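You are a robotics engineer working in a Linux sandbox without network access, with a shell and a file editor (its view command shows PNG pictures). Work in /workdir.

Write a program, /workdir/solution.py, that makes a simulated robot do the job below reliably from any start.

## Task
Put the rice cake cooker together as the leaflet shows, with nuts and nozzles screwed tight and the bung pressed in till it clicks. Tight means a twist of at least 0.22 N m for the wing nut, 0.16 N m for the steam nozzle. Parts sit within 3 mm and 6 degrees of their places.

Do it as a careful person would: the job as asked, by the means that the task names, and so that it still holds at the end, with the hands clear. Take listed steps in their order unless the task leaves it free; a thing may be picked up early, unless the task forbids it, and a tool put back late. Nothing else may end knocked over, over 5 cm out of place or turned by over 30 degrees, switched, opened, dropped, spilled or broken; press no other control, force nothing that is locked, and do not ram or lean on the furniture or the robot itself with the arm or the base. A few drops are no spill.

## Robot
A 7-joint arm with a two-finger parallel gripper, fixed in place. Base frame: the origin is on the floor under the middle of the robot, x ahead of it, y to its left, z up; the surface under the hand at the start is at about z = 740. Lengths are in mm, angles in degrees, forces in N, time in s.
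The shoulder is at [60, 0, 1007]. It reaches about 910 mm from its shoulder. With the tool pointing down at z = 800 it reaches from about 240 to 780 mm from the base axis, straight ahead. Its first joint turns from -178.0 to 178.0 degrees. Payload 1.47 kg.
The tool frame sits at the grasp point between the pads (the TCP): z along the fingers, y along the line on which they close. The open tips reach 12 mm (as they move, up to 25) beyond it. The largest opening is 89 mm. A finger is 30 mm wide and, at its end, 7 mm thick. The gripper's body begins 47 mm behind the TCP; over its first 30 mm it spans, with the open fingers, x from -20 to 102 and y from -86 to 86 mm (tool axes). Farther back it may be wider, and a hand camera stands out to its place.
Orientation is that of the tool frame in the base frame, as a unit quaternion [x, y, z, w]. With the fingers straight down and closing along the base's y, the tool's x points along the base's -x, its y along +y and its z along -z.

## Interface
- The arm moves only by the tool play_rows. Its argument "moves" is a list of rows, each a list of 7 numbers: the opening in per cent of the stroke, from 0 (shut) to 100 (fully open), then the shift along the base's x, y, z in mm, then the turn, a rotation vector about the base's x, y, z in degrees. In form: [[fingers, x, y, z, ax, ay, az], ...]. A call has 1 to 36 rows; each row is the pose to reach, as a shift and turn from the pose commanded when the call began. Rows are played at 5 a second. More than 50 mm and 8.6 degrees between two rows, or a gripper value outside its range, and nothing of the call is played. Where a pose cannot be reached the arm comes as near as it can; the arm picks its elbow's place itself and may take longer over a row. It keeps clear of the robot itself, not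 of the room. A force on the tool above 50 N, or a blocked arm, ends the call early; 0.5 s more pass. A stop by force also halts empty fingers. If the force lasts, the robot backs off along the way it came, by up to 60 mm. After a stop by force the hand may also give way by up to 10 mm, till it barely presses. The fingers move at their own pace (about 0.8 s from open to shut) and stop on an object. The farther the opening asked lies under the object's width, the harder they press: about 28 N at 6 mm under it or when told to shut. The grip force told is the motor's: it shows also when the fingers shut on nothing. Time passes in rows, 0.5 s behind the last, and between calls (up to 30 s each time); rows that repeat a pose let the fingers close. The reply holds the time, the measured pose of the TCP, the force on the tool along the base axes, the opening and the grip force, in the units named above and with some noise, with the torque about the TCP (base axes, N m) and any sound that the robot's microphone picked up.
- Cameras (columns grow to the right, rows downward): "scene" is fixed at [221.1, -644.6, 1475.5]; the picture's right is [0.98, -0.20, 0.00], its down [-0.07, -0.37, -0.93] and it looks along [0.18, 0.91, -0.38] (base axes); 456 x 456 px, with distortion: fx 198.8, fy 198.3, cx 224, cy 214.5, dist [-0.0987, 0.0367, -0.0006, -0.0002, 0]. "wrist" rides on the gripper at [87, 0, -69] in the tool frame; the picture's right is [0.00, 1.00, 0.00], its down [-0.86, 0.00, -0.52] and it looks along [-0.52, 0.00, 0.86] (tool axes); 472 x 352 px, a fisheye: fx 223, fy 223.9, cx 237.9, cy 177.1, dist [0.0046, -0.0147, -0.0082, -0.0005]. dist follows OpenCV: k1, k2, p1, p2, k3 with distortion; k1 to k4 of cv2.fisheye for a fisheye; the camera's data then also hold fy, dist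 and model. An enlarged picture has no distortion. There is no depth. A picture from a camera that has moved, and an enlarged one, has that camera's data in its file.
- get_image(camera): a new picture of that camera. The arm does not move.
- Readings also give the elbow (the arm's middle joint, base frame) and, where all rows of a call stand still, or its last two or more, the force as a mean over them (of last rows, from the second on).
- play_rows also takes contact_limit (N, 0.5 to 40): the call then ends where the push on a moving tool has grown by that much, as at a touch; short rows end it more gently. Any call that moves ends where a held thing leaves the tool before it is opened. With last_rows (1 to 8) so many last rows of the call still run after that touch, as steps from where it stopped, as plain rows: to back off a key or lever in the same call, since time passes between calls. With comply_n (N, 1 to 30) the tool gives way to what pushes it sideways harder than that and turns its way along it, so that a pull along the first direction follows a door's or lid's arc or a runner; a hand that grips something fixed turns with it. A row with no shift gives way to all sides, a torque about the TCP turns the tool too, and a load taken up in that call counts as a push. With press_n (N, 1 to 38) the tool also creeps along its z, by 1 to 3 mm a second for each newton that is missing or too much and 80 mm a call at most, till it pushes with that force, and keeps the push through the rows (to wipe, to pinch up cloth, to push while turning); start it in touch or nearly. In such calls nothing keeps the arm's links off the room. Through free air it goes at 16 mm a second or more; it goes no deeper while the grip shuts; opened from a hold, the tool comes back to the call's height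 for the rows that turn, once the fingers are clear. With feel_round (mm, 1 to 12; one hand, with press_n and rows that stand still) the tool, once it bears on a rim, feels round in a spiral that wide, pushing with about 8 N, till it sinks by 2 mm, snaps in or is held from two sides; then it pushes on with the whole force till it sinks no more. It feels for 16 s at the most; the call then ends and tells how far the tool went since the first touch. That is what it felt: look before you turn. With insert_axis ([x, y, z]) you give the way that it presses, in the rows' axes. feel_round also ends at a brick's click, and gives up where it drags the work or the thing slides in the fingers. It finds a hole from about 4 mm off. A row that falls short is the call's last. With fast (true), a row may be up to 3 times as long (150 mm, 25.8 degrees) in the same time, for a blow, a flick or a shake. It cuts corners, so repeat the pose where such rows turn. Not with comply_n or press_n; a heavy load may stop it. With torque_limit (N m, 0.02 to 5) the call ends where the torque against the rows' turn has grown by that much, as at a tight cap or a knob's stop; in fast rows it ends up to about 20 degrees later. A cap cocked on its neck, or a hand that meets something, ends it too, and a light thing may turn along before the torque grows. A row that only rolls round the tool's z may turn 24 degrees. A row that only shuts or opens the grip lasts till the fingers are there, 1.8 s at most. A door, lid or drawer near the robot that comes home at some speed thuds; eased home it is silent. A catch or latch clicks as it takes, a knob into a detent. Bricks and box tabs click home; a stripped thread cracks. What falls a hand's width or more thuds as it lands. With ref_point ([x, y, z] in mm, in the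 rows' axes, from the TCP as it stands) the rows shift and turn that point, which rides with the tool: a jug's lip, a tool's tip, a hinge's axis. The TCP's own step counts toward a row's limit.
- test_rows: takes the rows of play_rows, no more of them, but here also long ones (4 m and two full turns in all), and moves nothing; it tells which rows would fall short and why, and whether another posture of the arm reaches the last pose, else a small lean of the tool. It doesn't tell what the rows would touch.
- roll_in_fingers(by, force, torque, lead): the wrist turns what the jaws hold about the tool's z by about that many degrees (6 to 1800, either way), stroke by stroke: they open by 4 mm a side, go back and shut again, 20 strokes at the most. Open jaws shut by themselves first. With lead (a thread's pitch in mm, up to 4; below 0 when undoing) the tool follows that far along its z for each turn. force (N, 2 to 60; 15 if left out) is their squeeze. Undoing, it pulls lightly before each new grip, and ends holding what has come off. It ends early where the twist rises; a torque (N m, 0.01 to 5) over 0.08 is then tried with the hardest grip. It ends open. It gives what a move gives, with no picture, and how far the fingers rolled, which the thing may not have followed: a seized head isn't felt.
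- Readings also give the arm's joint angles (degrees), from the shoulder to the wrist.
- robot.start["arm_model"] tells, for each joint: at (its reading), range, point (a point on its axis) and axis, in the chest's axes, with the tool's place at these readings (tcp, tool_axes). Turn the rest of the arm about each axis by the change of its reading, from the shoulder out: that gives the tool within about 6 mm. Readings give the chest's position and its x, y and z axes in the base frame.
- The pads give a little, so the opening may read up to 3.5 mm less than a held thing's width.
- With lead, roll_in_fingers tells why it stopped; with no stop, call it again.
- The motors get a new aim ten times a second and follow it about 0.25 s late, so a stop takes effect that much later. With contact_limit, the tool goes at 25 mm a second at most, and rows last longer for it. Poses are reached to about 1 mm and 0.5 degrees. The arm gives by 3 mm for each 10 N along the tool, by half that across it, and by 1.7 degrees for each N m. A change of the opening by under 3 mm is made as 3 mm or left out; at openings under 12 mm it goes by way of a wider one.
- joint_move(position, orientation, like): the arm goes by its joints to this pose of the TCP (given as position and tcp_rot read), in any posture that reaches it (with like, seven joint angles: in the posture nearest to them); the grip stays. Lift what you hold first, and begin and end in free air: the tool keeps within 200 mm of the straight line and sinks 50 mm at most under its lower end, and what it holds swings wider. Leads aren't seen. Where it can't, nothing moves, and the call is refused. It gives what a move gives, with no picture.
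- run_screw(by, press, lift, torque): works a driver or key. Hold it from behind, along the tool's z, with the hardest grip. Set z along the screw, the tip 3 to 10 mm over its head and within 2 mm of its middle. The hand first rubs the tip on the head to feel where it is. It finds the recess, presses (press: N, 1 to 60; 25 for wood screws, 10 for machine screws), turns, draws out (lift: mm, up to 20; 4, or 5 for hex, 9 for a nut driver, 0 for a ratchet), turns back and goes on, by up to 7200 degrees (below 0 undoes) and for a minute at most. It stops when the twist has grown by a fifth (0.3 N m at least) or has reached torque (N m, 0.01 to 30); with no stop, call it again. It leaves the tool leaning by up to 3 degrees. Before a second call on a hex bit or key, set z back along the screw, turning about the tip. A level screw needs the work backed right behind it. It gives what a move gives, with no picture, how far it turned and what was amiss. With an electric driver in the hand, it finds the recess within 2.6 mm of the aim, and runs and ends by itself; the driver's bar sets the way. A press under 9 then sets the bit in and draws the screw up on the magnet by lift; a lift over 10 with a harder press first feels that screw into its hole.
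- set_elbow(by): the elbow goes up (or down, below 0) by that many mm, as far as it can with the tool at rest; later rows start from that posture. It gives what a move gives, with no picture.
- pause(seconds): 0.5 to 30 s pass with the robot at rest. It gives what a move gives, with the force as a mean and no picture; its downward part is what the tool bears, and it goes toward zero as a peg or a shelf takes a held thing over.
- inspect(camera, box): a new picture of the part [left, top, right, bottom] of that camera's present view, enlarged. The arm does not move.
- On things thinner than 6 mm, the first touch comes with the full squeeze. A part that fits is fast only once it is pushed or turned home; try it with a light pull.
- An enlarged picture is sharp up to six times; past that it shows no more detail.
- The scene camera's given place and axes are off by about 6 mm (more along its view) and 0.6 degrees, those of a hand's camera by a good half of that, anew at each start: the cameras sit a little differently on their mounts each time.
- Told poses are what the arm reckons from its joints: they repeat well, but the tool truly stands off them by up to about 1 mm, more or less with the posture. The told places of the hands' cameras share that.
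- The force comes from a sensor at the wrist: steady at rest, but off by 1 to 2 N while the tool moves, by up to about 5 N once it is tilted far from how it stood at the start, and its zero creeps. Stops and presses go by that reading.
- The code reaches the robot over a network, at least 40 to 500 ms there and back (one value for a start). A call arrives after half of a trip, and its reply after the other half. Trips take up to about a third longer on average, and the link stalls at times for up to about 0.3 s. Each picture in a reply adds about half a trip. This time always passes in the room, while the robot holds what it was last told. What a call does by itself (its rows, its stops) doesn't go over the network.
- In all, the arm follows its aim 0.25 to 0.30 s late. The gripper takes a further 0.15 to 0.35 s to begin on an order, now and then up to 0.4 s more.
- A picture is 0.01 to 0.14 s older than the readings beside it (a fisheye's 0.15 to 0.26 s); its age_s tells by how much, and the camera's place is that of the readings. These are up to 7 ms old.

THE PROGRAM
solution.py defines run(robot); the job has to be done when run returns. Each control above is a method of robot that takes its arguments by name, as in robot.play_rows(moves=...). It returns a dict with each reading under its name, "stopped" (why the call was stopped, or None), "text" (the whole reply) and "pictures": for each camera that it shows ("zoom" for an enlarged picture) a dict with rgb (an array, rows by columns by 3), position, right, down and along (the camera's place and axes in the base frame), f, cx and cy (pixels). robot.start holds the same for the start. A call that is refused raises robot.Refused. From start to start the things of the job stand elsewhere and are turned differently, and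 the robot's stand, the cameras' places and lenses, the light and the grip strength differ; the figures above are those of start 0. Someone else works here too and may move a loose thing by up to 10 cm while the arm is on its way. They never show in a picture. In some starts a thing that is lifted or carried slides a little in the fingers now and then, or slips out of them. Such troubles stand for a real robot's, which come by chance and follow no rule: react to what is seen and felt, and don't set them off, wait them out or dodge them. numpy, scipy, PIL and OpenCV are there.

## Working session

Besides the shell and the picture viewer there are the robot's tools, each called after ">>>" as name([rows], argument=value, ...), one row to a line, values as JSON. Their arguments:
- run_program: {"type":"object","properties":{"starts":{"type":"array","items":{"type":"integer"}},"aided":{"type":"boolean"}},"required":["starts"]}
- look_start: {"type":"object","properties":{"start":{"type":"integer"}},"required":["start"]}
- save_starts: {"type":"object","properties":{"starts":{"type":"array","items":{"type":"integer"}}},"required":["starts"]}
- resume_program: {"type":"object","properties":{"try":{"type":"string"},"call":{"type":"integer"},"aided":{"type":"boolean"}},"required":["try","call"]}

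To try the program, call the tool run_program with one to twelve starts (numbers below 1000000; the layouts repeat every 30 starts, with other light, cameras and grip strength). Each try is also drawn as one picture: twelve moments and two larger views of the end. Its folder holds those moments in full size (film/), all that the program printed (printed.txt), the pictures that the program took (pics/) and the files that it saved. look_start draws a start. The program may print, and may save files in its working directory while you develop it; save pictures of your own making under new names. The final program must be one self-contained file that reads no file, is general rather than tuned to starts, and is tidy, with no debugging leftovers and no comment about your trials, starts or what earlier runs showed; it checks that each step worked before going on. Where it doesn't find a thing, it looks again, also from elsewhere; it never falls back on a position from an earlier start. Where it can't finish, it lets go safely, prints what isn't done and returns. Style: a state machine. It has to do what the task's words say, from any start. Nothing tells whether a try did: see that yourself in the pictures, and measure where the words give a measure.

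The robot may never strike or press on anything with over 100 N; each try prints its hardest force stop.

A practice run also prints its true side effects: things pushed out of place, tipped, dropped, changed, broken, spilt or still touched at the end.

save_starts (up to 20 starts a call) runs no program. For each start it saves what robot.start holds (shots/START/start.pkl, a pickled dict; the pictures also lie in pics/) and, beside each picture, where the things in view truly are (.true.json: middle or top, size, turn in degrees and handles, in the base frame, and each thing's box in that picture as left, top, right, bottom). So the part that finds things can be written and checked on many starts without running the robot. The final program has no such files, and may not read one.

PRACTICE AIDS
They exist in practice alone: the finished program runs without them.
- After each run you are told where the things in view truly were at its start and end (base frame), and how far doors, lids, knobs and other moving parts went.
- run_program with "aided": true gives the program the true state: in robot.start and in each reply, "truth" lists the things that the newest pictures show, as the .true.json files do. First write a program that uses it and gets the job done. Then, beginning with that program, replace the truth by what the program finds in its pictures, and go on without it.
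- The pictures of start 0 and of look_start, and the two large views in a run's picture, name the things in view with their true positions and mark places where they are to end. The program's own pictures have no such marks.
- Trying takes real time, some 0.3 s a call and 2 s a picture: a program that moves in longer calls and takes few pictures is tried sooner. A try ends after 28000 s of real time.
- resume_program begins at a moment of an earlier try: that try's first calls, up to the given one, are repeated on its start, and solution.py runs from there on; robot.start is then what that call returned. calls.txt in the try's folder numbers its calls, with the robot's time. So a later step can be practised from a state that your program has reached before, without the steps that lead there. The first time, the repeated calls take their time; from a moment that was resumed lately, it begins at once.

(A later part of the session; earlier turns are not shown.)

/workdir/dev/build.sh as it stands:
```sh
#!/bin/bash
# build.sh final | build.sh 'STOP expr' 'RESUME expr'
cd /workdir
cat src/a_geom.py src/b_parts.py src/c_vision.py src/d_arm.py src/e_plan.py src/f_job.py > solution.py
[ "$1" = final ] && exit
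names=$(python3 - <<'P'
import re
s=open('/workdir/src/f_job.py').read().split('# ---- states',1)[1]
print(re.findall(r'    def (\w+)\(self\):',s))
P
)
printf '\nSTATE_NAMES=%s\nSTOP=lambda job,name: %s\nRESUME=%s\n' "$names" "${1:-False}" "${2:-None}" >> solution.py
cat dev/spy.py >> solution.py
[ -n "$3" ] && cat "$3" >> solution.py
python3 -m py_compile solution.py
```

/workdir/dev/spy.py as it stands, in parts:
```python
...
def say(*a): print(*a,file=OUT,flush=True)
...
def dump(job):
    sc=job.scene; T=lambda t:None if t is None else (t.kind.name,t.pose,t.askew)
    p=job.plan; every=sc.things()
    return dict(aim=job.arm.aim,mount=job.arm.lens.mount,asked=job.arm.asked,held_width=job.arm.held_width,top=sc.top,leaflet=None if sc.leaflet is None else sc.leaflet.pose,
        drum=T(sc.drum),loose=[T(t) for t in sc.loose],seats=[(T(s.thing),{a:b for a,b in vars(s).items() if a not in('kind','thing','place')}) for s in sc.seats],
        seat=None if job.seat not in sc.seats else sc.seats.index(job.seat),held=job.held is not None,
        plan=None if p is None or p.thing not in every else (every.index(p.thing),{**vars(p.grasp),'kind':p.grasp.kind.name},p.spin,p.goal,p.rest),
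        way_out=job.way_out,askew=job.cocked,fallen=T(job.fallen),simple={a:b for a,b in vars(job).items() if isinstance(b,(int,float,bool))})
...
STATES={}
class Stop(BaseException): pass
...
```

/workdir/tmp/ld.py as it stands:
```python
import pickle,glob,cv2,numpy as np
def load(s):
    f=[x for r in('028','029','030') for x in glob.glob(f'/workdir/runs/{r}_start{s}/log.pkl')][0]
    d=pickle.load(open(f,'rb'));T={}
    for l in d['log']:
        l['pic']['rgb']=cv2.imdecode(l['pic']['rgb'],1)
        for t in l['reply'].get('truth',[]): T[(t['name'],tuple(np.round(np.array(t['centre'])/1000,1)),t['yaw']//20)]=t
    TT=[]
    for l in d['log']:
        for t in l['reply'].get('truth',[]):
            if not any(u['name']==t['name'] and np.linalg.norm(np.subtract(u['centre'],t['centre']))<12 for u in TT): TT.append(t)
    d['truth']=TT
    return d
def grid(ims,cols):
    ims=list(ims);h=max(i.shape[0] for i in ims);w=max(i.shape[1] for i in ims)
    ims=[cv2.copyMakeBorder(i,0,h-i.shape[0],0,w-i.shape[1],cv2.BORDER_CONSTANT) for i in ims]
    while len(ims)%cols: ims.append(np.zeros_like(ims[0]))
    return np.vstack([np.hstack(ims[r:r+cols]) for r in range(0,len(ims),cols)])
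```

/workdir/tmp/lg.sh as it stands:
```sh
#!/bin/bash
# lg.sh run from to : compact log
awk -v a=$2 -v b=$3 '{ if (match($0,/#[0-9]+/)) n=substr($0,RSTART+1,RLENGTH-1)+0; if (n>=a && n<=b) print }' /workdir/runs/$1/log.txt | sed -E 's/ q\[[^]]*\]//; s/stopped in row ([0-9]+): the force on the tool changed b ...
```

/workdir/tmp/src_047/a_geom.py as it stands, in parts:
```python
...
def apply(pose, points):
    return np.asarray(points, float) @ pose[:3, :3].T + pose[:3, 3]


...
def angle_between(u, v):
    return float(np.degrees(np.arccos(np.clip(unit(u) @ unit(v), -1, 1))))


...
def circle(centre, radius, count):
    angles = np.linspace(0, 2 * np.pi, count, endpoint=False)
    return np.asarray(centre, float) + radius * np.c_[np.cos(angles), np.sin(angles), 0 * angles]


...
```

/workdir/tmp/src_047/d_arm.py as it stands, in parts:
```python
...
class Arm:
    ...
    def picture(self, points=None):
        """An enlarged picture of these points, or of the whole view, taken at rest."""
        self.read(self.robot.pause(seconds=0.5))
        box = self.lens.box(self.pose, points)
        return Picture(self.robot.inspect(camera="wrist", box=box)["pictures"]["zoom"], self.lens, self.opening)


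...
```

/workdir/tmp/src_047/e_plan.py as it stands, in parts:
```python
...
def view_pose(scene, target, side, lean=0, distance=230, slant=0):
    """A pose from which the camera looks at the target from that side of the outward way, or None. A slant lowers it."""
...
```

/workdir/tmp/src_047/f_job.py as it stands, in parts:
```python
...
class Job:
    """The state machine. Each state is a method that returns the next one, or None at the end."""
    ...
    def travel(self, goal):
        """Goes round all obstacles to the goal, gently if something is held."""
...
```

```bash
cd /workdir; tmp/lg.sh 047_start76 72 190 260 | head -90; grep -h "FIT.*drumx1 7pic" runs/047_start*/log.txt | cut -c1-260 | awk 'NR%2==0' | head -14
```

```text
 FIT #72 drumx1 7pic spr0 share 0.94 hits 1721 moved [0.1,0.3,0] [0,0,0] before err[0.1,0.3,0] yaw0.9 tilt 0/0 after err[0.1,0.6,0] yaw0.9 tilt 0/0
 FIT #72 drumx1 7pic spr0 share 0.53 hits 977 moved [0,-0.1,0] [0,0,0] before err[0.1,0.6,0] yaw0.9 tilt 0/0 after err[0.1,0.5,0] yaw0.9 tilt 0/0
== #72 t146.4 take_stock seat splash plate 
 LOOSE #72 ring[551,87]t0 late[665,189]t0 lid[248,642]t0 tube[94,615]t0 tube[202,465]t0 tube[237,393]t0 zzle[159,550]t102 zzle[132,447]t102 zzle[315,236]t102 bung[766,214]t64 nut[321,491]t90 nut[250,306]t90 | doubt
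== #72 t146.4 look_closer seat splash plate 
== #72 t146.4 choose seat splash plate 
== #72 t146.4 pick seat splash plate splash plate tilt 0 at [665,189,786] r634 lean 0 seat
 #73 t168.3 play 1 [49.5,0,0,0,0,0,0] p[361.2,331.6,1015.8] w43.6 F[0.15,-0.25,-0.02] M-0.01 
 #74 t172.3 join p[665.2,188.9,918.2] w43.6 F[-0.3,-0.1,0.1] M0.0 
 REC #76 splash plate 0.84 moved [-1,-3.3,0] 0 err[0,-0.3,0] yaw tilt 0/0
 #77 t176.0 play 3 [49.5,-1,-3.3,-55,0,0,0] p[663.4,185.7,862.4] w43.6 F[-0.1,-0.3,-0.2] M0.01 
 REC #79 splash plate 0.74 moved [-0.4,-0.5,0] 0 err[-0.3,-0.8,0] yaw tilt 0/0
 #80 t179.4 play 1 [49.5,-0.4,-0.5,0,0,0,0] p[663.6,186.1,863] w43.6 F[0,-0.3,0] M0.01 
 #81 t182.3 play 9 [49.5,0,0,-25.4,0,0,0] {cl3} p[663.7,185.1,838] w43.6 F[0.2,-0.4,0] M0.0 
 #82 t184.2 play 2 [0,0,0,0,0,0,0] p[663.5,185.3,837.9] w19.9 F[0.01,-0.34,-0.05] M0.0 
 #83 t185.6 play 2 [0,0,0,25.4,0,0,0] p[663.1,184.8,863] w19.9 F[0.2,0,-2.2] M0.0 
 #84 t187.5 play 4 [0,0,0,55,0,0,0] p[663.3,184.9,918.6] w19.9 F[0.1,-0.3,-1.6] M0.0 
== #84 t187.5 carry seat splash plate 
 #85 t191.5 play 15 [0,-246.3,161,83.6,0,0,26.7] p[416.6,346.4,1002.2] w19.9 F[0.1,-0.1,-1.7] M0.01 
== #85 t191.5 insert seat splash plate 
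 HELD #87 splash plate share 0.90 slid [-0.6,0.8,-1.6] [0.7,0.3,0] before err[0.4,-0.6,-0.9] yaw tilt 0/0 after err[0.4,-1.1,0.7] yaw tilt 1/0
 #88 t195.0 play 1 [0,-0.2,1.2,0,-0.7,-0.3,0] p[417.5,347.5,1001.4] w19.9 F[0.1,-0.1,-1.5] M0.0 
 #89 t197.6 play 8 [0,0,0,-38.6,0,0,0] {cl4} p[416.7,347.3,963] w19.9 F[-0.2,-0.2,-1.8] M0.0 
 #90 t205.7 play 36 [0,0,0,-129,0,0,0] {cl3} p[416.8,347.5,843.4] w19.9 F[0.1,0,-1.4] M0.01 TOUCH r36 
 FOOT #90 splash plate 2.0
== #90 t205.7 release seat splash plate 
 #91 t207.5 play 1 [49.5,0,0,0,0,0,0] p[417,347.6,843.7] w43.9 F[0.14,-0.23,-0.56] M0.01 
 #92 t209.0 play 3 [49.5,0,0,60,0,0,0] p[416.6,347,903.7] w43.9 F[0,-0.1,-0.2] M0.0 
== #92 t209.0 check seat splash plate 
 #93 t210.8 play 1 [22.5,0,0,0,0,0,0] p[416.9,347.1,903.7] w19.9 F[0.09,-0.22,-0.22] M0.0 
 #94 t213.2 join p[409.3,377.1,973.1] w19.9 F[0.2,-0.2,0] M0.0 
 #97 t218.5 join p[448.1,337.3,973.2] w19.9 F[0.2,0,0.1] M-0.01 
 FIT #99 drumx2 2pic spr0 share 0.60 hits 450 moved [0.4,0.3,0] [0,0,0.1] before err[0.1,0.5,0] yaw0.9 tilt 0/0 after err[0.4,0.7,0] yaw1.0 tilt 0/0
 SEATED #99 splash plate 0.82 off [-0.1,0.7,-0.2] tilt 0.3 nominal err[0.7,-1.5,0] yaw tilt 0/0
== #99 t218.5 choose seat splash plate 
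== #99 t218.5 pick seat sealing ring sealing ring tilt 0 at [551,87,744] r499 lean 0 seat
 #100 t222.9 play 1 [33.8,0,0,0,0,0,0] p[448.1,337.1,973.1] w30.0 F[0.11,-0.17,-0.19] M-0.01 
 #101 t225.4 join p[564.4,10.7,835.5] w30.0 F[0,0.1,0] M0.0 
 REC #103 sealing ring 0.61 moved [-3.1,0.9,0] 0 err[-2.1,0.9,0] yaw tilt 0/0
 #104 t229.2 play 3 [33.8,-3.1,0.9,-55,0,0,0] p[561.8,11.8,780.1] w30.0 F[-0.1,-0.2,0] M0.01 
 REC #106 sealing ring 0.54 moved [0.5,-2,0] 0 err[-1.6,-1.1,0] yaw tilt 0/0
 #107 t232.5 play 1 [33.8,0.5,-2,0,0,0,0] p[561.9,9.3,780.2] w30.0 F[-0.1,-0.2,0.1] M-0.01 
 #108 t234.6 play 5 [33.8,0,0,-14.2,0,0,0] {cl3} p[562,9.4,766] w30.0 F[-0.1,-0.3,0.1] M0.0 
 #109 t236.6 play 2 [0,0,0,0,0,0,0] p[561.9,9.4,766.1] w13.7 F[0.12,-0.03,0.09] M0.0 
 #110 t237.9 play 2 [0,0,0,32,0,0,0] p[561.7,9.5,798.6] w13.7 F[-0.2,-0.1,-0.8] M0.01 
== #110 t237.9 carry seat sealing ring 
 #111 t242.4 play 17 [0,-90.3,281.2,132,0,0,34] p[471.4,291,930.5] w13.7 F[0,0,-0.5] M0.0 
 FIT #113 drumx2 1pic spr0 share 0.46 hits 174 moved [-2.3,0.4,0] [0,0,-0.7] before err[0.4,0.7,0] yaw1.0 tilt 0/0 after err[-1.9,1.1,0] yaw0.3 tilt 0/0
== #113 t242.4 insert seat sealing ring 
 HELD #115 sealing ring share 1.04 slid [0,1.2,-0.5] [0.4,0.4,-0.6] before err[-0.4,-0.4,0.1] yaw tilt 0/0 after err[-0.1,-1.7,1.2] yaw tilt 1/0
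 #116 t248.0 play 1 [0,-3.8,0.7,0,-0.6,0,-1.3] p[468.2,291.1,930.3] w13.7 F[0.1,0,-0.8] M0.0 
 #117 t250.5 play 8 [0,0,0,-37.5,0,0,0] {cl4} p[467.5,291.6,892.5] w13.7 F[0.1,-0.2,-0.6] M0.0 
 #118 t254.4 play 16 [0,0,0,-30,0,0,0] {cl3} p[468,291.5,870.3] w13.7 F[-0.1,0,0.4] M-0.01 TOUCH r15 
 FOOT #118 sealing ring 4.3
== #118 t254.4 release seat sealing ring 
 #119 t255.9 play 1 [33.8,0,0,0,0,0,0] p[468.1,291.5,870.3] w29.5 F[-0.08,-0.03,0.16] M-0.01 
 #120 t257.6 play 3 [33.8,0,0,60,0,0,0] p[467.8,291.7,930.3] w29.5 F[0.1,0,0.1] M0.0 
== #120 t257.6 check seat sealing ring 
 #121 t259.0 play 1 [22.5,0,0,0,0,0,0] p[467.9,291.9,930.1] w19.6 F[0.23,-0.11,-0.22] M0.0 
 #122 t261.2 join p[407,377.9,973.1] w19.6 F[-0.2,0.1,-0.3] M0.01 
 #125 t266.6 join p[446.4,338.4,973.2] w19.6 F[0.1,0,0.1] M0.0 
 FIT #127 drumx3 2pic spr0 share 0.48 hits 281 moved [2.2,-0.7,0] [0,0,0.8] before err[-1.9,1.1,0] yaw0.3 tilt 0/0 after err[0.3,0.4,0] yaw1.1 tilt 0/0
 SEATED #127 sealing ring 0.83 off [-1.6,1.3,2.6] tilt 1.1 nominal err[1.6,-1.8,-2] yaw tilt 0/2
== #127 t266.6 reseat seat sealing ring 
 #128 t270.7 play 1 [33.8,0,0,0,0,0,0] p[446.4,338.4,973.1] w29.5 F[-0.09,0.03,-0.04] M0.0 
 #129 t273.1 join p[468.3,294.4,933.1] w29.5 F[0,0.1,-0.3] M-0.01 
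 #130 t274.5 play 2 [33.8,0.4,-0.5,-25,0,0,0] p[468,294.4,908.4] w29.5 F[0,0,-0.2] M0.0 
 #131 t277.8 play 12 [33.8,0.6,-0.7,-35,0,0,0] {cl3} p[468.9,294,873.3] w29.5 F[-0.2,0.2,-0.3] M0.0 
 #132 t279.6 play 2 [0,0,0,0,0,0,0] p[468.9,293.6,873.3] w12.8 F[-0.32,-0.59,0.08] M0.12 
 #133 t281.0 play 2 [0,-0.5,0.6,29,0,0,0] p[467.9,294.3,902.1] w12.8 F[0,-0.2,-0.8] M-0.01 
== #133 t281.0 insert seat sealing ring 
 HELD #135 sealing ring share 1.00 slid [0,0.1,-1.4] [-0.2,0.1,-0.2] before err[0.2,-1.8,0.2] yaw tilt 1/2 after err[0.1,-2,1.3] yaw tilt 1/2
 #136 t284.3 play 1 [0,2.3,-2.4,0,0.7,1.2,-0.5] p[470.7,291.5,902] w12.8 F[0.2,-0.1,-0.7] M0.0 
 #137 t285.7 play 2 [0,0,0,-7.4,0,0,0] {cl4} p[470.8,291.6,895.6] w12.8 F[0.2,0,-0.6] M0.0 
 #138 t289.5 play 16 [0,0,0,-30,0,0,0] {cl3} p[471,291.6,872.5] w12.8 F[-0.4,-0.2,0.3] M0.0 TOUCH r15 
 FOOT #138 sealing ring 4.5
== #138 t289.5 release seat sealing ring 
 #139 t291.3 play 1 [33.8,0,0,0,0,0,0] p[471,291.6,872.4] w29.5 F[-0.04,0.02,-0.23] M0.0 
 #140 t292.9 play 3 [33.8,0,0,60,0,0,0] p[470.7,292,932.3] w29.5 F[-0.2,0.3,-0.1] M0.01 
== #140 t292.9 check seat sealing ring 
 #141 t294.4 play 1 [22.5,0,0,0,0,0,0] p[470.7,291.5,932.6] w19.6 F[-0.17,0,-0.23] M0.01 
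 #142 t296.5 join p[409.1,377.5,972.7] w19.6 F[0.1,-0.2,-0.2] M0.0 
 #145 t302.1 join p[448.3,337.8,972.8] w19.6 F[-0.1,-0.1,-0.1] M0.0 
 FIT #147 drumx3 2pic spr0 share 0.53 hits 314 moved [0,0.3,0] [0,0,-0.1] before err[0.3,-0.6,0] yaw1.1 tilt 0/0 after err[0.3,-0.3,0] yaw1.0 tilt 0/0
 SEATED #147 sealing ring 0.85 off [0.3,0.4,2.3] tilt 1.0 nominal err[-0.4,-1.5,-2] yaw tilt 0/1
== #147 t302.1 reseat seat sealing ring 
 #148 t306.1 play 1 [33.8,0,0,0,0,0,0] p[448.2,337.8,972.8] w29.5 F[0.02,-0.03,-0.17] M-0.01 
 #149 t308.5 join p[472.5,294,931.4] w29.5 F[-0.1,-0.1,-0.1] M-0.01 
 #150 t309.9 play 2 [33.8,-0.4,-0.6,-25,0,0,0] p[472.2,293.4,906.8] w29.5 F[0.2,0.3,-0.1] M0.0 
 #151 t313.3 play 12 [33.8,-0.5,-0.8,-35,0,0,0] {cl3} p[471.7,292.7,872.1] w29.5 F[0,0,0] M0.0 
    FIT #72 drumx1 7pic spr0 share 0.53 hits 977 moved [-0.0, -0.1, 0.0] [0.0, 0.0, -0.0] before err[0.1, 0.6, 0.0] yaw0.9 tilt 0/0 after err[0.1, 0.5, 0.0] yaw0.9 tilt 0/0
```

```bash
cd /workdir; for r in 043 047; do for d in runs/${r}_start*; do echo -n "$d: "; grep -h "SEATED.*ring\|FOOT.*ring" $d/log.txt | sed -E 's/ +SEATED #[0-9]+ sealing ring/ S/; s/ +FOOT #[0-9]+ sealing ring/F/; s/nominal//; s/yaw//' | tr '\n' ' ' | cut -c1-330; echo; done; done; cat tmp/pv.py
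```

```text
runs/043_start30: F 2.3  S 0.89 off [-0.1, -0.0, -0.4] tilt 0.2  err[0.7, 0.4, 0.0]  tilt 0/0 

runs/043_start39: F 2.0  S 0.97 off [-0.0, 0.1, -0.3] tilt 0.2  err[-0.7, 0.3, 0.0]  tilt 0/0 

runs/043_start40: F 1.8  S 0.94 off [0.1, -0.3, -0.3] tilt 0.1  err[-0.9, 0.4, 0.0]  tilt 0/0 

runs/043_start42: F 1.4  S 0.92 off [0.1, 0.1, -0.1] tilt 0.4  err[0.3, -0.1, 0.0]  tilt 0/0 

runs/043_start43: F 1.9  S 0.96 off [-0.1, -0.1, -0.2] tilt 0.1  err[0.4, -0.5, 0.0]  tilt 0/0 

runs/043_start44: F 2.2  S 0.85 off [-0.2, -0.4, 1.8] tilt 1.1  err[-0.4, 0.8, -2.0]  tilt 0/1 F -0.4  S 0.90 off [-0.0, -0.2, -0.3] tilt 0.6  err[0.0, 0.7, 0.0]  tilt 0/0 

runs/043_start45: F 3.1  S 0.92 off [-0.3, 0.2, -0.3] tilt 0.2  err[0.7, -0.7, 0.0]  tilt 0/0 

runs/043_start46: F 4.2  S 0.92 off [-1.0, 0.4, 2.1] tilt 1.2  err[0.6, -0.6, -2.0]  tilt 0/1 F 0.2  S 0.97 off [-0.1, 0.1, 0.0] tilt 0.4  err[-0.1, -0.5, 0.0]  tilt 0/0 

runs/043_start47: F 2.8  S 0.95 off [0.1, -0.2, -0.4] tilt 0.3  err[0.6, -0.3, 0.0]  tilt 0/0 

runs/043_start48: F 3.7  S 0.89 off [0.1, 0.1, 0.2] tilt 0.5  err[0.3, -0.7, 0.0]  tilt 0/0 

runs/043_start49: F 2.2  S 0.93 off [-0.1, -0.3, -0.3] tilt 0.6  err[-0.3, -0.1, 0.0]  tilt 0/0 

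runs/043_start66: F 2.5  S 0.92 off [0.0, -0.0, -0.4] tilt 0.6  err[0.3, 0.2, 0.0]  tilt 0/0 

runs/047_start73: F 3.1  S 0.97 off [-0.1, 0.1, -0.1] tilt 0.1  err[0.7, -0.3, 0.0]  tilt 0/0 

runs/047_start74: F 3.2  S 0.91 off [-0.3, -0.3, 2.0] tilt 1.0  err[2.0, -0.2, -2.0]  tilt 0/1 F -0.6  S 0.92 off [0.2, 0.1, -0.2] tilt 0.6  err[0.9, -0.1, 0.0]  tilt 0/0 

runs/047_start75: F 3.1  S 0.90 off [-0.2, 0.2, -0.0] tilt 0.3  err[-0.0, 0.8, 0.0]  tilt 0/0 

runs/047_start76: F 4.3  S 0.83 off [-1.6, 1.3, 2.6] tilt 1.1  err[1.6, -1.8, -2.0]  tilt 0/2 F 4.5  S 0.85 off [0.3, 0.4, 2.3] tilt 1.0  err[-0.4, -1.5, -2.0]  tilt 0/1 F 4.5  S 0.80 off [1.2, 1.3, 2.5] tilt 1.5  err[-0.2, -1.5, -2.0]  tilt 0/2 F 3.8  S 0.89 off [1.2, 1.3, 2.3] tilt 1.5  err[-1.2, -1.7, -2.0]  tilt 0/2 

runs/047_start77: F 1.6  S 0.97 off [0.0, 0.0, -0.4] tilt 0.3  err[-0.4, -0.2, 0.0]  tilt 0/0 

runs/047_start78: F 3.0  S 0.89 off [-0.2, 0.3, -0.1] tilt 0.4  err[-0.4, -1.1, 0.0]  tilt 0/0 

runs/047_start79: F 1.8  S 0.97 off [0.0, -0.0, -0.1] tilt 0.4  err[-0.4, 0.8, 0.0]  tilt 0/0 

runs/047_start90: F 2.4  S 0.92 off [-0.4, 0.4, -0.5] tilt 0.6  err[1.3, -0.5, 0.0]  tilt 0/0 

runs/047_start91: F 3.7  S 0.93 off [-0.3, 0.7, 2.2] tilt 0.9  err[-0.2, 0.2, -2.0]  tilt 0/2 F 0.2  S 0.87 off [0.2, 0.0, -0.0] tilt 0.8  err[-1.1, 1.0, 0.0]  tilt 0/0 

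runs/047_start92: F 2.3  S 0.91 off [0.1, 0.0, -0.2] tilt 0.3  err[-0.3, -0.5, 0.0]  tilt 0/0 

runs/047_start93: F 3.3  S 0.92 off [-0.9, 0.3, 1.9] tilt 1.4  err[1.4, -0.8, -2.0]  tilt 0/1 F -0.4  S 0.93 off [-0.2, 0.0, -0.5] tilt 0.3  err[0.6, 0.0, 0.0]  tilt 0/0 

runs/047_start94: F 2.5  S 0.98 off [-0.1, -0.1, 0.1] tilt 0.1  err[-0.2, -0.0, 0.0]  tilt 0/0 

import sys,pickle,cv2,numpy as np
sys.path.insert(0,'/workdir/tmp')
from ld import grid
# pv.py cols size run:n,n,n run:n ...
cols,size=int(sys.argv[1]),int(sys.argv[2]);ims=[]
for a in sys.argv[3:]:
    run,ns=a.split(':');d=pickle.load(open(f'/workdir/runs/{run}/log.pkl','rb'))
    for n in map(int,ns.split(',')):
        r=d['log'][n-1-d['n0']][2]
        p=list(r['pictures'].values())[-1]
        im=cv2.imdecode(p['rgb'],1)[...,::-1]
        im=cv2.resize(im,(size,int(size*im.shape[0]/im.shape[1])),interpolation=cv2.INTER_AREA)
        cv2.putText(im,f'{run} #{n}',(3,14),0,0.45,(0,255,255),1);ims.append(im)
cv2.imwrite('/workdir/tmp/a.png',grid(ims,cols))
```

```bash
cd /workdir; for d in runs/047_start*; do echo -n "${d#runs/} "; grep -h "mount" $d/log.txt | sed -n 2p | sed -E 's/ +FIT #[0-9]+ drumx1//; s/moved.*after//' | cut -c1-200; echo -n "     "; grep -h "REC.*\(ring\|plate\|lid\)" $d/log.txt | head -6 | sed -E 's/ +REC #[0-9]+ (splash |sealing )?//; s/moved.*err/e/; s/yaw.*//; s/, /,/g' | tr '\n' ' '; echo; done; python3 tmp/pv.py 4 400 047_start76:21,24,27,30,103,115,124,127
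```

```text
047_start73  6pic spr0 share 0.67 hits 1072  err[0.4, 0.1, 0.0] yaw-0.0 tilt 0/0 mount [-1.27, -1.55, 2.81, -0.7, 0.1, -0.05]
     plate 0.92 e[0.9,-0.2,0.0]  plate 0.87 e[1.0,-0.1,0.0]  ring 0.82 e[0.8,-0.0,0.0]  ring 0.92 e[1.1,-0.3,0.0]  lid 0.69 e[0.9,0.1,0.0]  lid 0.56 e[0.6,0.1,0.0]  
047_start74  6pic spr0 share 0.73 hits 1206  err[1.2, -0.1, 0.0] yaw-0.2 tilt 0/0 mount [0.25, 1.57, 2.04, -0.28, 0.07, 0.21]
     plate 0.99 e[0.9,-0.9,0.0]  plate 0.90 e[1.2,-0.8,0.0]  ring 0.91 e[0.6,-1.1,0.0]  ring 0.87 e[0.8,-1.3,0.0]  lid 0.79 e[0.5,-1.2,0.0]  lid 0.63 e[0.4,-1.1,0.0]  
047_start75  5pic spr0 share 0.71 hits 885  err[-0.3, 0.7, 0.0] yaw0.3 tilt 0/0 mount [-0.83, 0.67, -5.11, 0.08, 0.03, -0.07]
     plate 0.99 e[0.1,0.3,0.0]  plate 0.90 e[0.0,0.3,0.0]  ring 0.75 e[-0.1,0.7,0.0]  ring 0.80 e[0.1,0.2,0.0]  ring 0.74 e[0.3,1.0,0.0]  ring 0.73 e[0.6,0.5,0.0]  
047_start76  5pic spr0 share 0.72 hits 1006  err[0.1, 0.3, 0.0] yaw0.9 tilt 0/0 mount [-3.57, 4.35, -4.47, 0.59, -0.29, -0.97]
     plate 0.83 e[0.7,0.1,0.0]  plate 0.19 e[-7.0,65.6,0.0]  plate 0.84 e[0.0,-0.3,0.0]  plate 0.74 e[-0.3,-0.8,0.0]  ring 0.61 e[-2.1,0.9,0.0]  ring 0.54 e[-1.6,-1.1,0.0]  
047_start77  6pic spr0 share 0.78 hits 1316  err[-0.2, 0.9, 0.0] yaw-0.3 tilt 0/0 mount [-2.9, -3.38, 3.97, -0.26, -0.32, -0.32]
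     plate 0.91 e[0.3,0.0,0.0]  plate 0.90 e[0.5,0.3,0.0]  ring 0.87 e[1.0,-0.9,0.0]  ring 0.79 e[1.0,-1.0,0.0]  lid 0.88 e[-0.8,0.7,0.0]  lid 0.77 e[-0.9,1.1,0.0]  
047_start78  5pic spr0 share 0.76 hits 976  err[0.3, 0.5, 0.0] yaw0.2 tilt 0/0 mount [3.53, 1.71, 1.87, -0.05, -0.03, -0.15]
     plate 0.95 e[0.7,0.2,0.0]  plate 0.92 e[0.8,0.4,0.0]  ring 0.90 e[0.0,-1.0,0.0]  ring 0.91 e[-0.1,-1.1,0.0]  lid 0.71 e[-0.5,0.0,0.0]  lid 0.66 e[-0.5,0.1,0.0]  
047_start79  6pic spr0 share 0.76 hits 1232  err[-0.0, 0.9, 0.0] yaw-0.4 tilt 0/0 mount [0.91, 1.28, -0.05, -0.18, 0.21, 0.04]
     plate 0.87 e[-0.4,0.6,0.0]  plate 0.81 e[-0.1,0.3,0.0]  ring 0.92 e[-0.5,0.2,0.0]  ring 0.87 e[-0.1,0.1,0.0]  lid 0.94 e[-0.9,0.4,0.0]  lid 0.83 e[-1.3,0.3,0.0]  
047_start90  6pic spr0 share 0.73 hits 1247  err[0.7, 0.1, 0.0] yaw-0.3 tilt 0/0 mount [1.76, 1.58, 4.05, -0.33, 0.21, -0.12]
     plate 0.95 e[0.5,-0.9,0.0]  plate 0.88 e[1.0,-0.8,0.0]  ring 0.84 e[0.7,-0.5,0.0]  ring 0.78 e[1.3,-0.9,0.0]  lid 0.77 e[0.8,0.1,0.0]  lid 0.69 e[0.7,-0.1,0.0]  
047_start91  5pic spr0 share 0.72 hits 942  err[-0.6, 1.3, 0.0] yaw0.7 tilt 0/0 mount [-3.25, 1.8, -9.45, 0.49, 0.16, -0.4]
     plate 0.86 e[-0.2,0.8,0.0]  plate 0.76 e[-0.4,0.6,0.0]  ring 0.57 e[-0.0,1.4,0.0]  ring 0.07 e[-55.9,-44.8,0.0]  ring 0.62 e[0.1,1.1,0.0]  ring 0.59 e[0.0,1.2,0.0]  
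047_start92  6pic spr0 share 0.78 hits 1229  err[-0.5, -0.0, 0.0] yaw-0.1 tilt 0/0 mount [0.0, -2.18, -6.97, -0.14, 0.26, 0.25]
     plate 0.90 e[-0.3,0.5,0.0]  plate 0.75 e[-0.1,0.5,0.0]  ring 0.89 e[0.4,-0.7,0.0]  ring 0.89 e[0.5,-0.6,0.0]  lid 0.76 e[-0.4,0.8,0.0]  lid 0.82 e[-0.7,0.7,0.0]  
047_start93  6pic spr0 share 0.73 hits 1197  err[-0.5, 0.7, 0.0] yaw-0.0 tilt 0/0 mount [-2.68, 4.15, -3.76, -0.03, -0.16, -0.44]
     plate 0.94 e[0.4,-0.7,0.0]  plate 0.90 e[0.4,-0.5,0.0]  ring 0.89 e[0.1,0.3,0.0]  ring 0.86 e[0.5,-0.3,0.0]  lid 0.90 e[0.6,0.3,0.0]  lid 0.81 e[0.3,0.4,0.0]  
047_start94  6pic spr0 share 0.83 hits 1208  err[0.3, 0.1, 0.0] yaw0.3 tilt 0/0 mount [-1.05, 0.02, -2.96, 0.27, 0.45, -0.07]
     plate 0.92 e[-0.6,0.1,0.0]  plate 0.89 e[-0.4,0.2,0.0]  ring 0.94 e[0.2,0.2,0.0]  ring 0.91 e[-0.0,-0.3,0.0]  lid 0.87 e[0.1,0.3,0.0]  lid 0.75 e[-0.2,0.2,0.0]  
```

View /workdir/tmp/a.png

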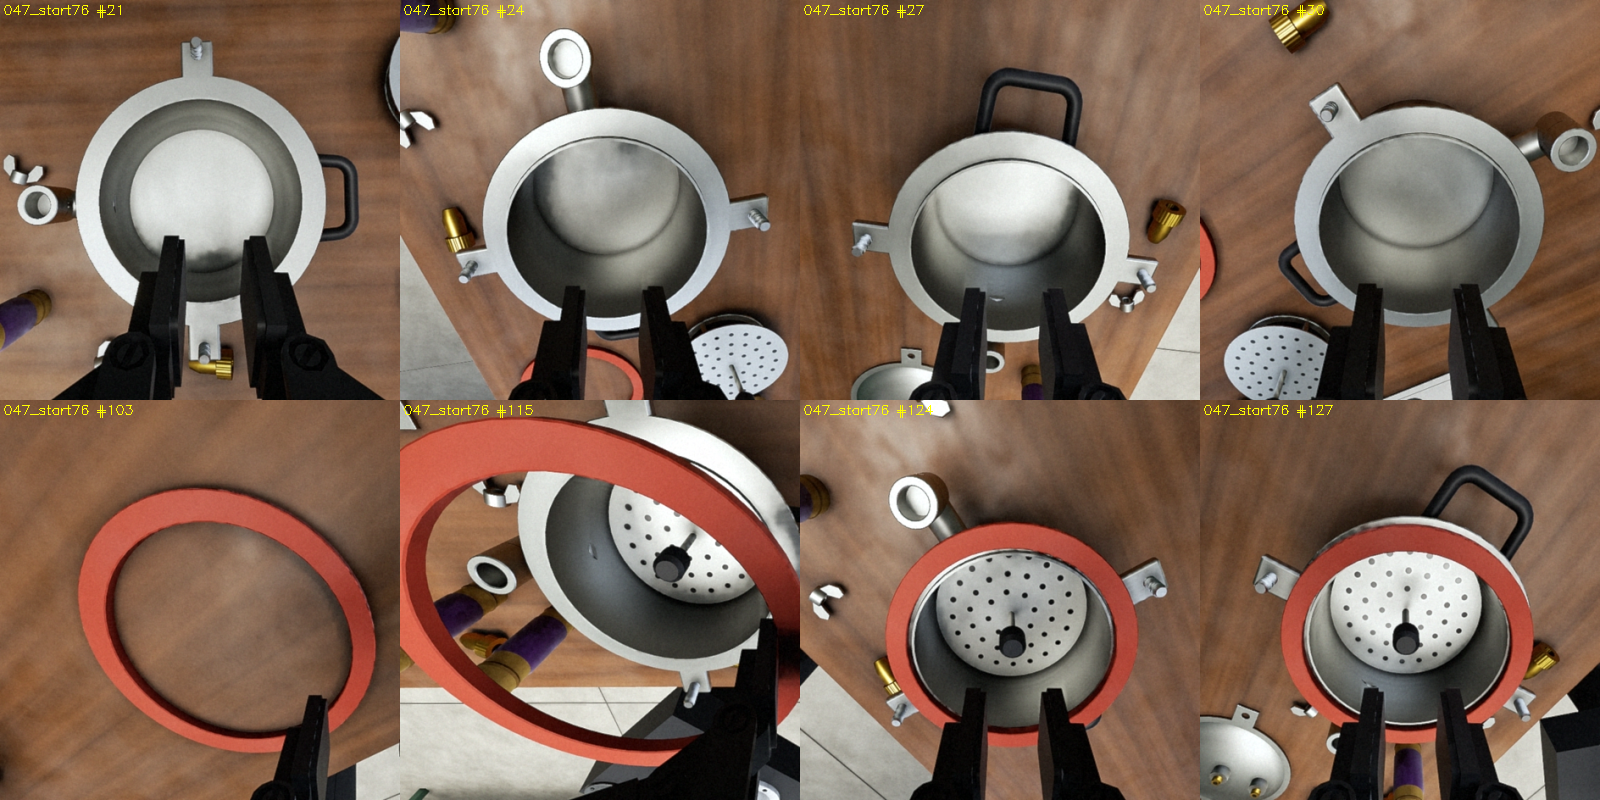

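```bash
cd /workdir; cat > dev/c1.py <<'E'

VIEWS=[(80,25,230),(-80,25,230),(150,20,230),(-150,20,230),(-150,0,230),(0,0,230),(0,-15,230),(80,-18,230),(-80,-18,230),(0,0,160),(100,0,160),(-100,0,160),(0,31,340),(60,35,300),(-60,35,300)]
def take_stock(self):
    drum=self.scene.drum
    for side,lean,d in VIEWS:
        pose=view_pose(self.scene,apply(drum.pose,Z*105),side,lean,d)
        if pose is None: continue
        self.travel(pose); self.arm.picture(circle(apply(drum.pose,Z*105),135,16)); say('VIEW',SPY.n,side,lean,d,'actual lean',round(angle_between(pose[:3,2],-Z)))
    raise Stop()
_ts=Job.take_stock
def ts(self):
    _ts(self); STATES[SPY.n]=('x',pickle.dumps(dump(self))); take_stock(self)
Job.take_stock=ts
E
dev/build.sh "job.troubles>=2" None dev/c1.py; cat tmp/lib.py tmp/r1.py | head -80
```

```text
import sys,pickle,cv2,numpy as np
sys.path.insert(0,'/workdir/tmp')
from ld import grid
exec(''.join(open(f'/workdir/src/{n}.py').read() for n in 'a_geom b_parts c_vision d_arm e_plan f_job'.split()))
def L(run): return pickle.load(open(f'/workdir/runs/{run}/log.pkl','rb'))
def shot(d,n):
    p=dict(list(d['log'][n-1-d['n0']][2]['pictures'].values())[-1]); p['rgb']=cv2.imdecode(p['rgb'],1); return p
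def reading(d,n):
    return [r for _,_,r in d['log'][:n-d['n0']] if 'position' in r][-1]
def pose_of(r):
    p=shift(r['position']); p[:3,:3]=Rotation.from_quat(r['tcp_rot']).as_matrix(); return p
exec(open('/workdir/tmp/lib.py').read())
import re,time
NAMES={'cooker drum':DRUM,'splash plate':PLATE,'sealing ring':RING,'cooker lid':LID,'bamboo tube':TUBE,'wing nut':NUT,'steam nozzle':NOZZLE,'filler bung':BUNG}
KINDS={k.name:k for k in NAMES.values()}
def scene_at(d,n):
    k=max(m for m in d['states'] if m<n); name,s=d['states'][k]; s=pickle.loads(s)
    sc=Scene(Kinematics(d['start'])); T=lambda t:None if t is None else Thing(KINDS[t[0]],*t[1:])
    sc.top=s['top']; sc.margins=None if sc.top is None else cv2.distanceTransform(sc.top,cv2.DIST_L2,5)*TABLE_GRID.cell; sc.leaflet=None if s['leaflet'] is None else Leaflet(s['leaflet']); sc.drum=T(s['drum']); sc.loose=[T(t) for t in s['loose']]
    for q,(t,v) in zip(sc.seats,s['seats']): q.thing=T(t); vars(q).update(v)
    lens=Lens(d['start']); lens.mount=s['mount']
    return name,s,sc,lens
def pic(d,n,lens): return Picture(shot(d,n),lens,reading(d,n)['gripper_width'])
def terr(t,truth):
    c=t.middle; U=[u for u in truth if NAMES.get(u['name']) is t.kind]
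    if not U: return 'no truth'
    u=min(U,key=lambda u:np.linalg.norm(c-u['centre']))
    roll=np.degrees(np.arcsin(t.pose[2,1]))
    return f"err{np.round(c-u['centre'],1)} yaw {wrap(t.yaw-u['yaw']+(90 if t.kind is NUT else 0),t.kind.period or 360):.0f} tilt {t.tilt:.0f}/{u['tilt']} roll {roll:.0f}/{u['foot_top_z']}"
def overlay(p,things,size=300,col=(0,255,0)):
    im=p.rgb[...,::-1].copy()
    for t in things:
        try: e=visible_edges(p,[t],[])
        except Exception: continue
        for u in p.project(e[:,:3]): cv2.circle(im,tuple(np.int32(np.round(u))),1,col,-1)
    return cv2.resize(im,(size,size),interpolation=cv2.INTER_AREA)
if __name__=='__main__':
  ims=[]
  for run in sys.argv[1:]:
    d=L(run)
    for n,(nm,kw,r) in enumerate(d['log'],1+d['n0']):
        if nm!='inspect' or run=='033_start3' and n>440: continue
        name,s,sc,lens=scene_at(d,n)
        if name!='pick': continue
        t=sc.things()[s['plan'][0]]
        if t.kind.radius>60: continue
        p=pic(d,n,lens); t0=time.time()
        share,seen=recognise([p],t,16,sc.backdrop([t]))
        print(run[4:],n,t.kind.name[-4:],'%.2f'%share,terr(seen,r['truth']),'%.1fs'%(time.time()-t0))
        if share<0.75: ims.append(overlay(p,[seen]))
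  if ims: cv2.imwrite('/workdir/tmp/a.png',grid(ims[:15],5))
```

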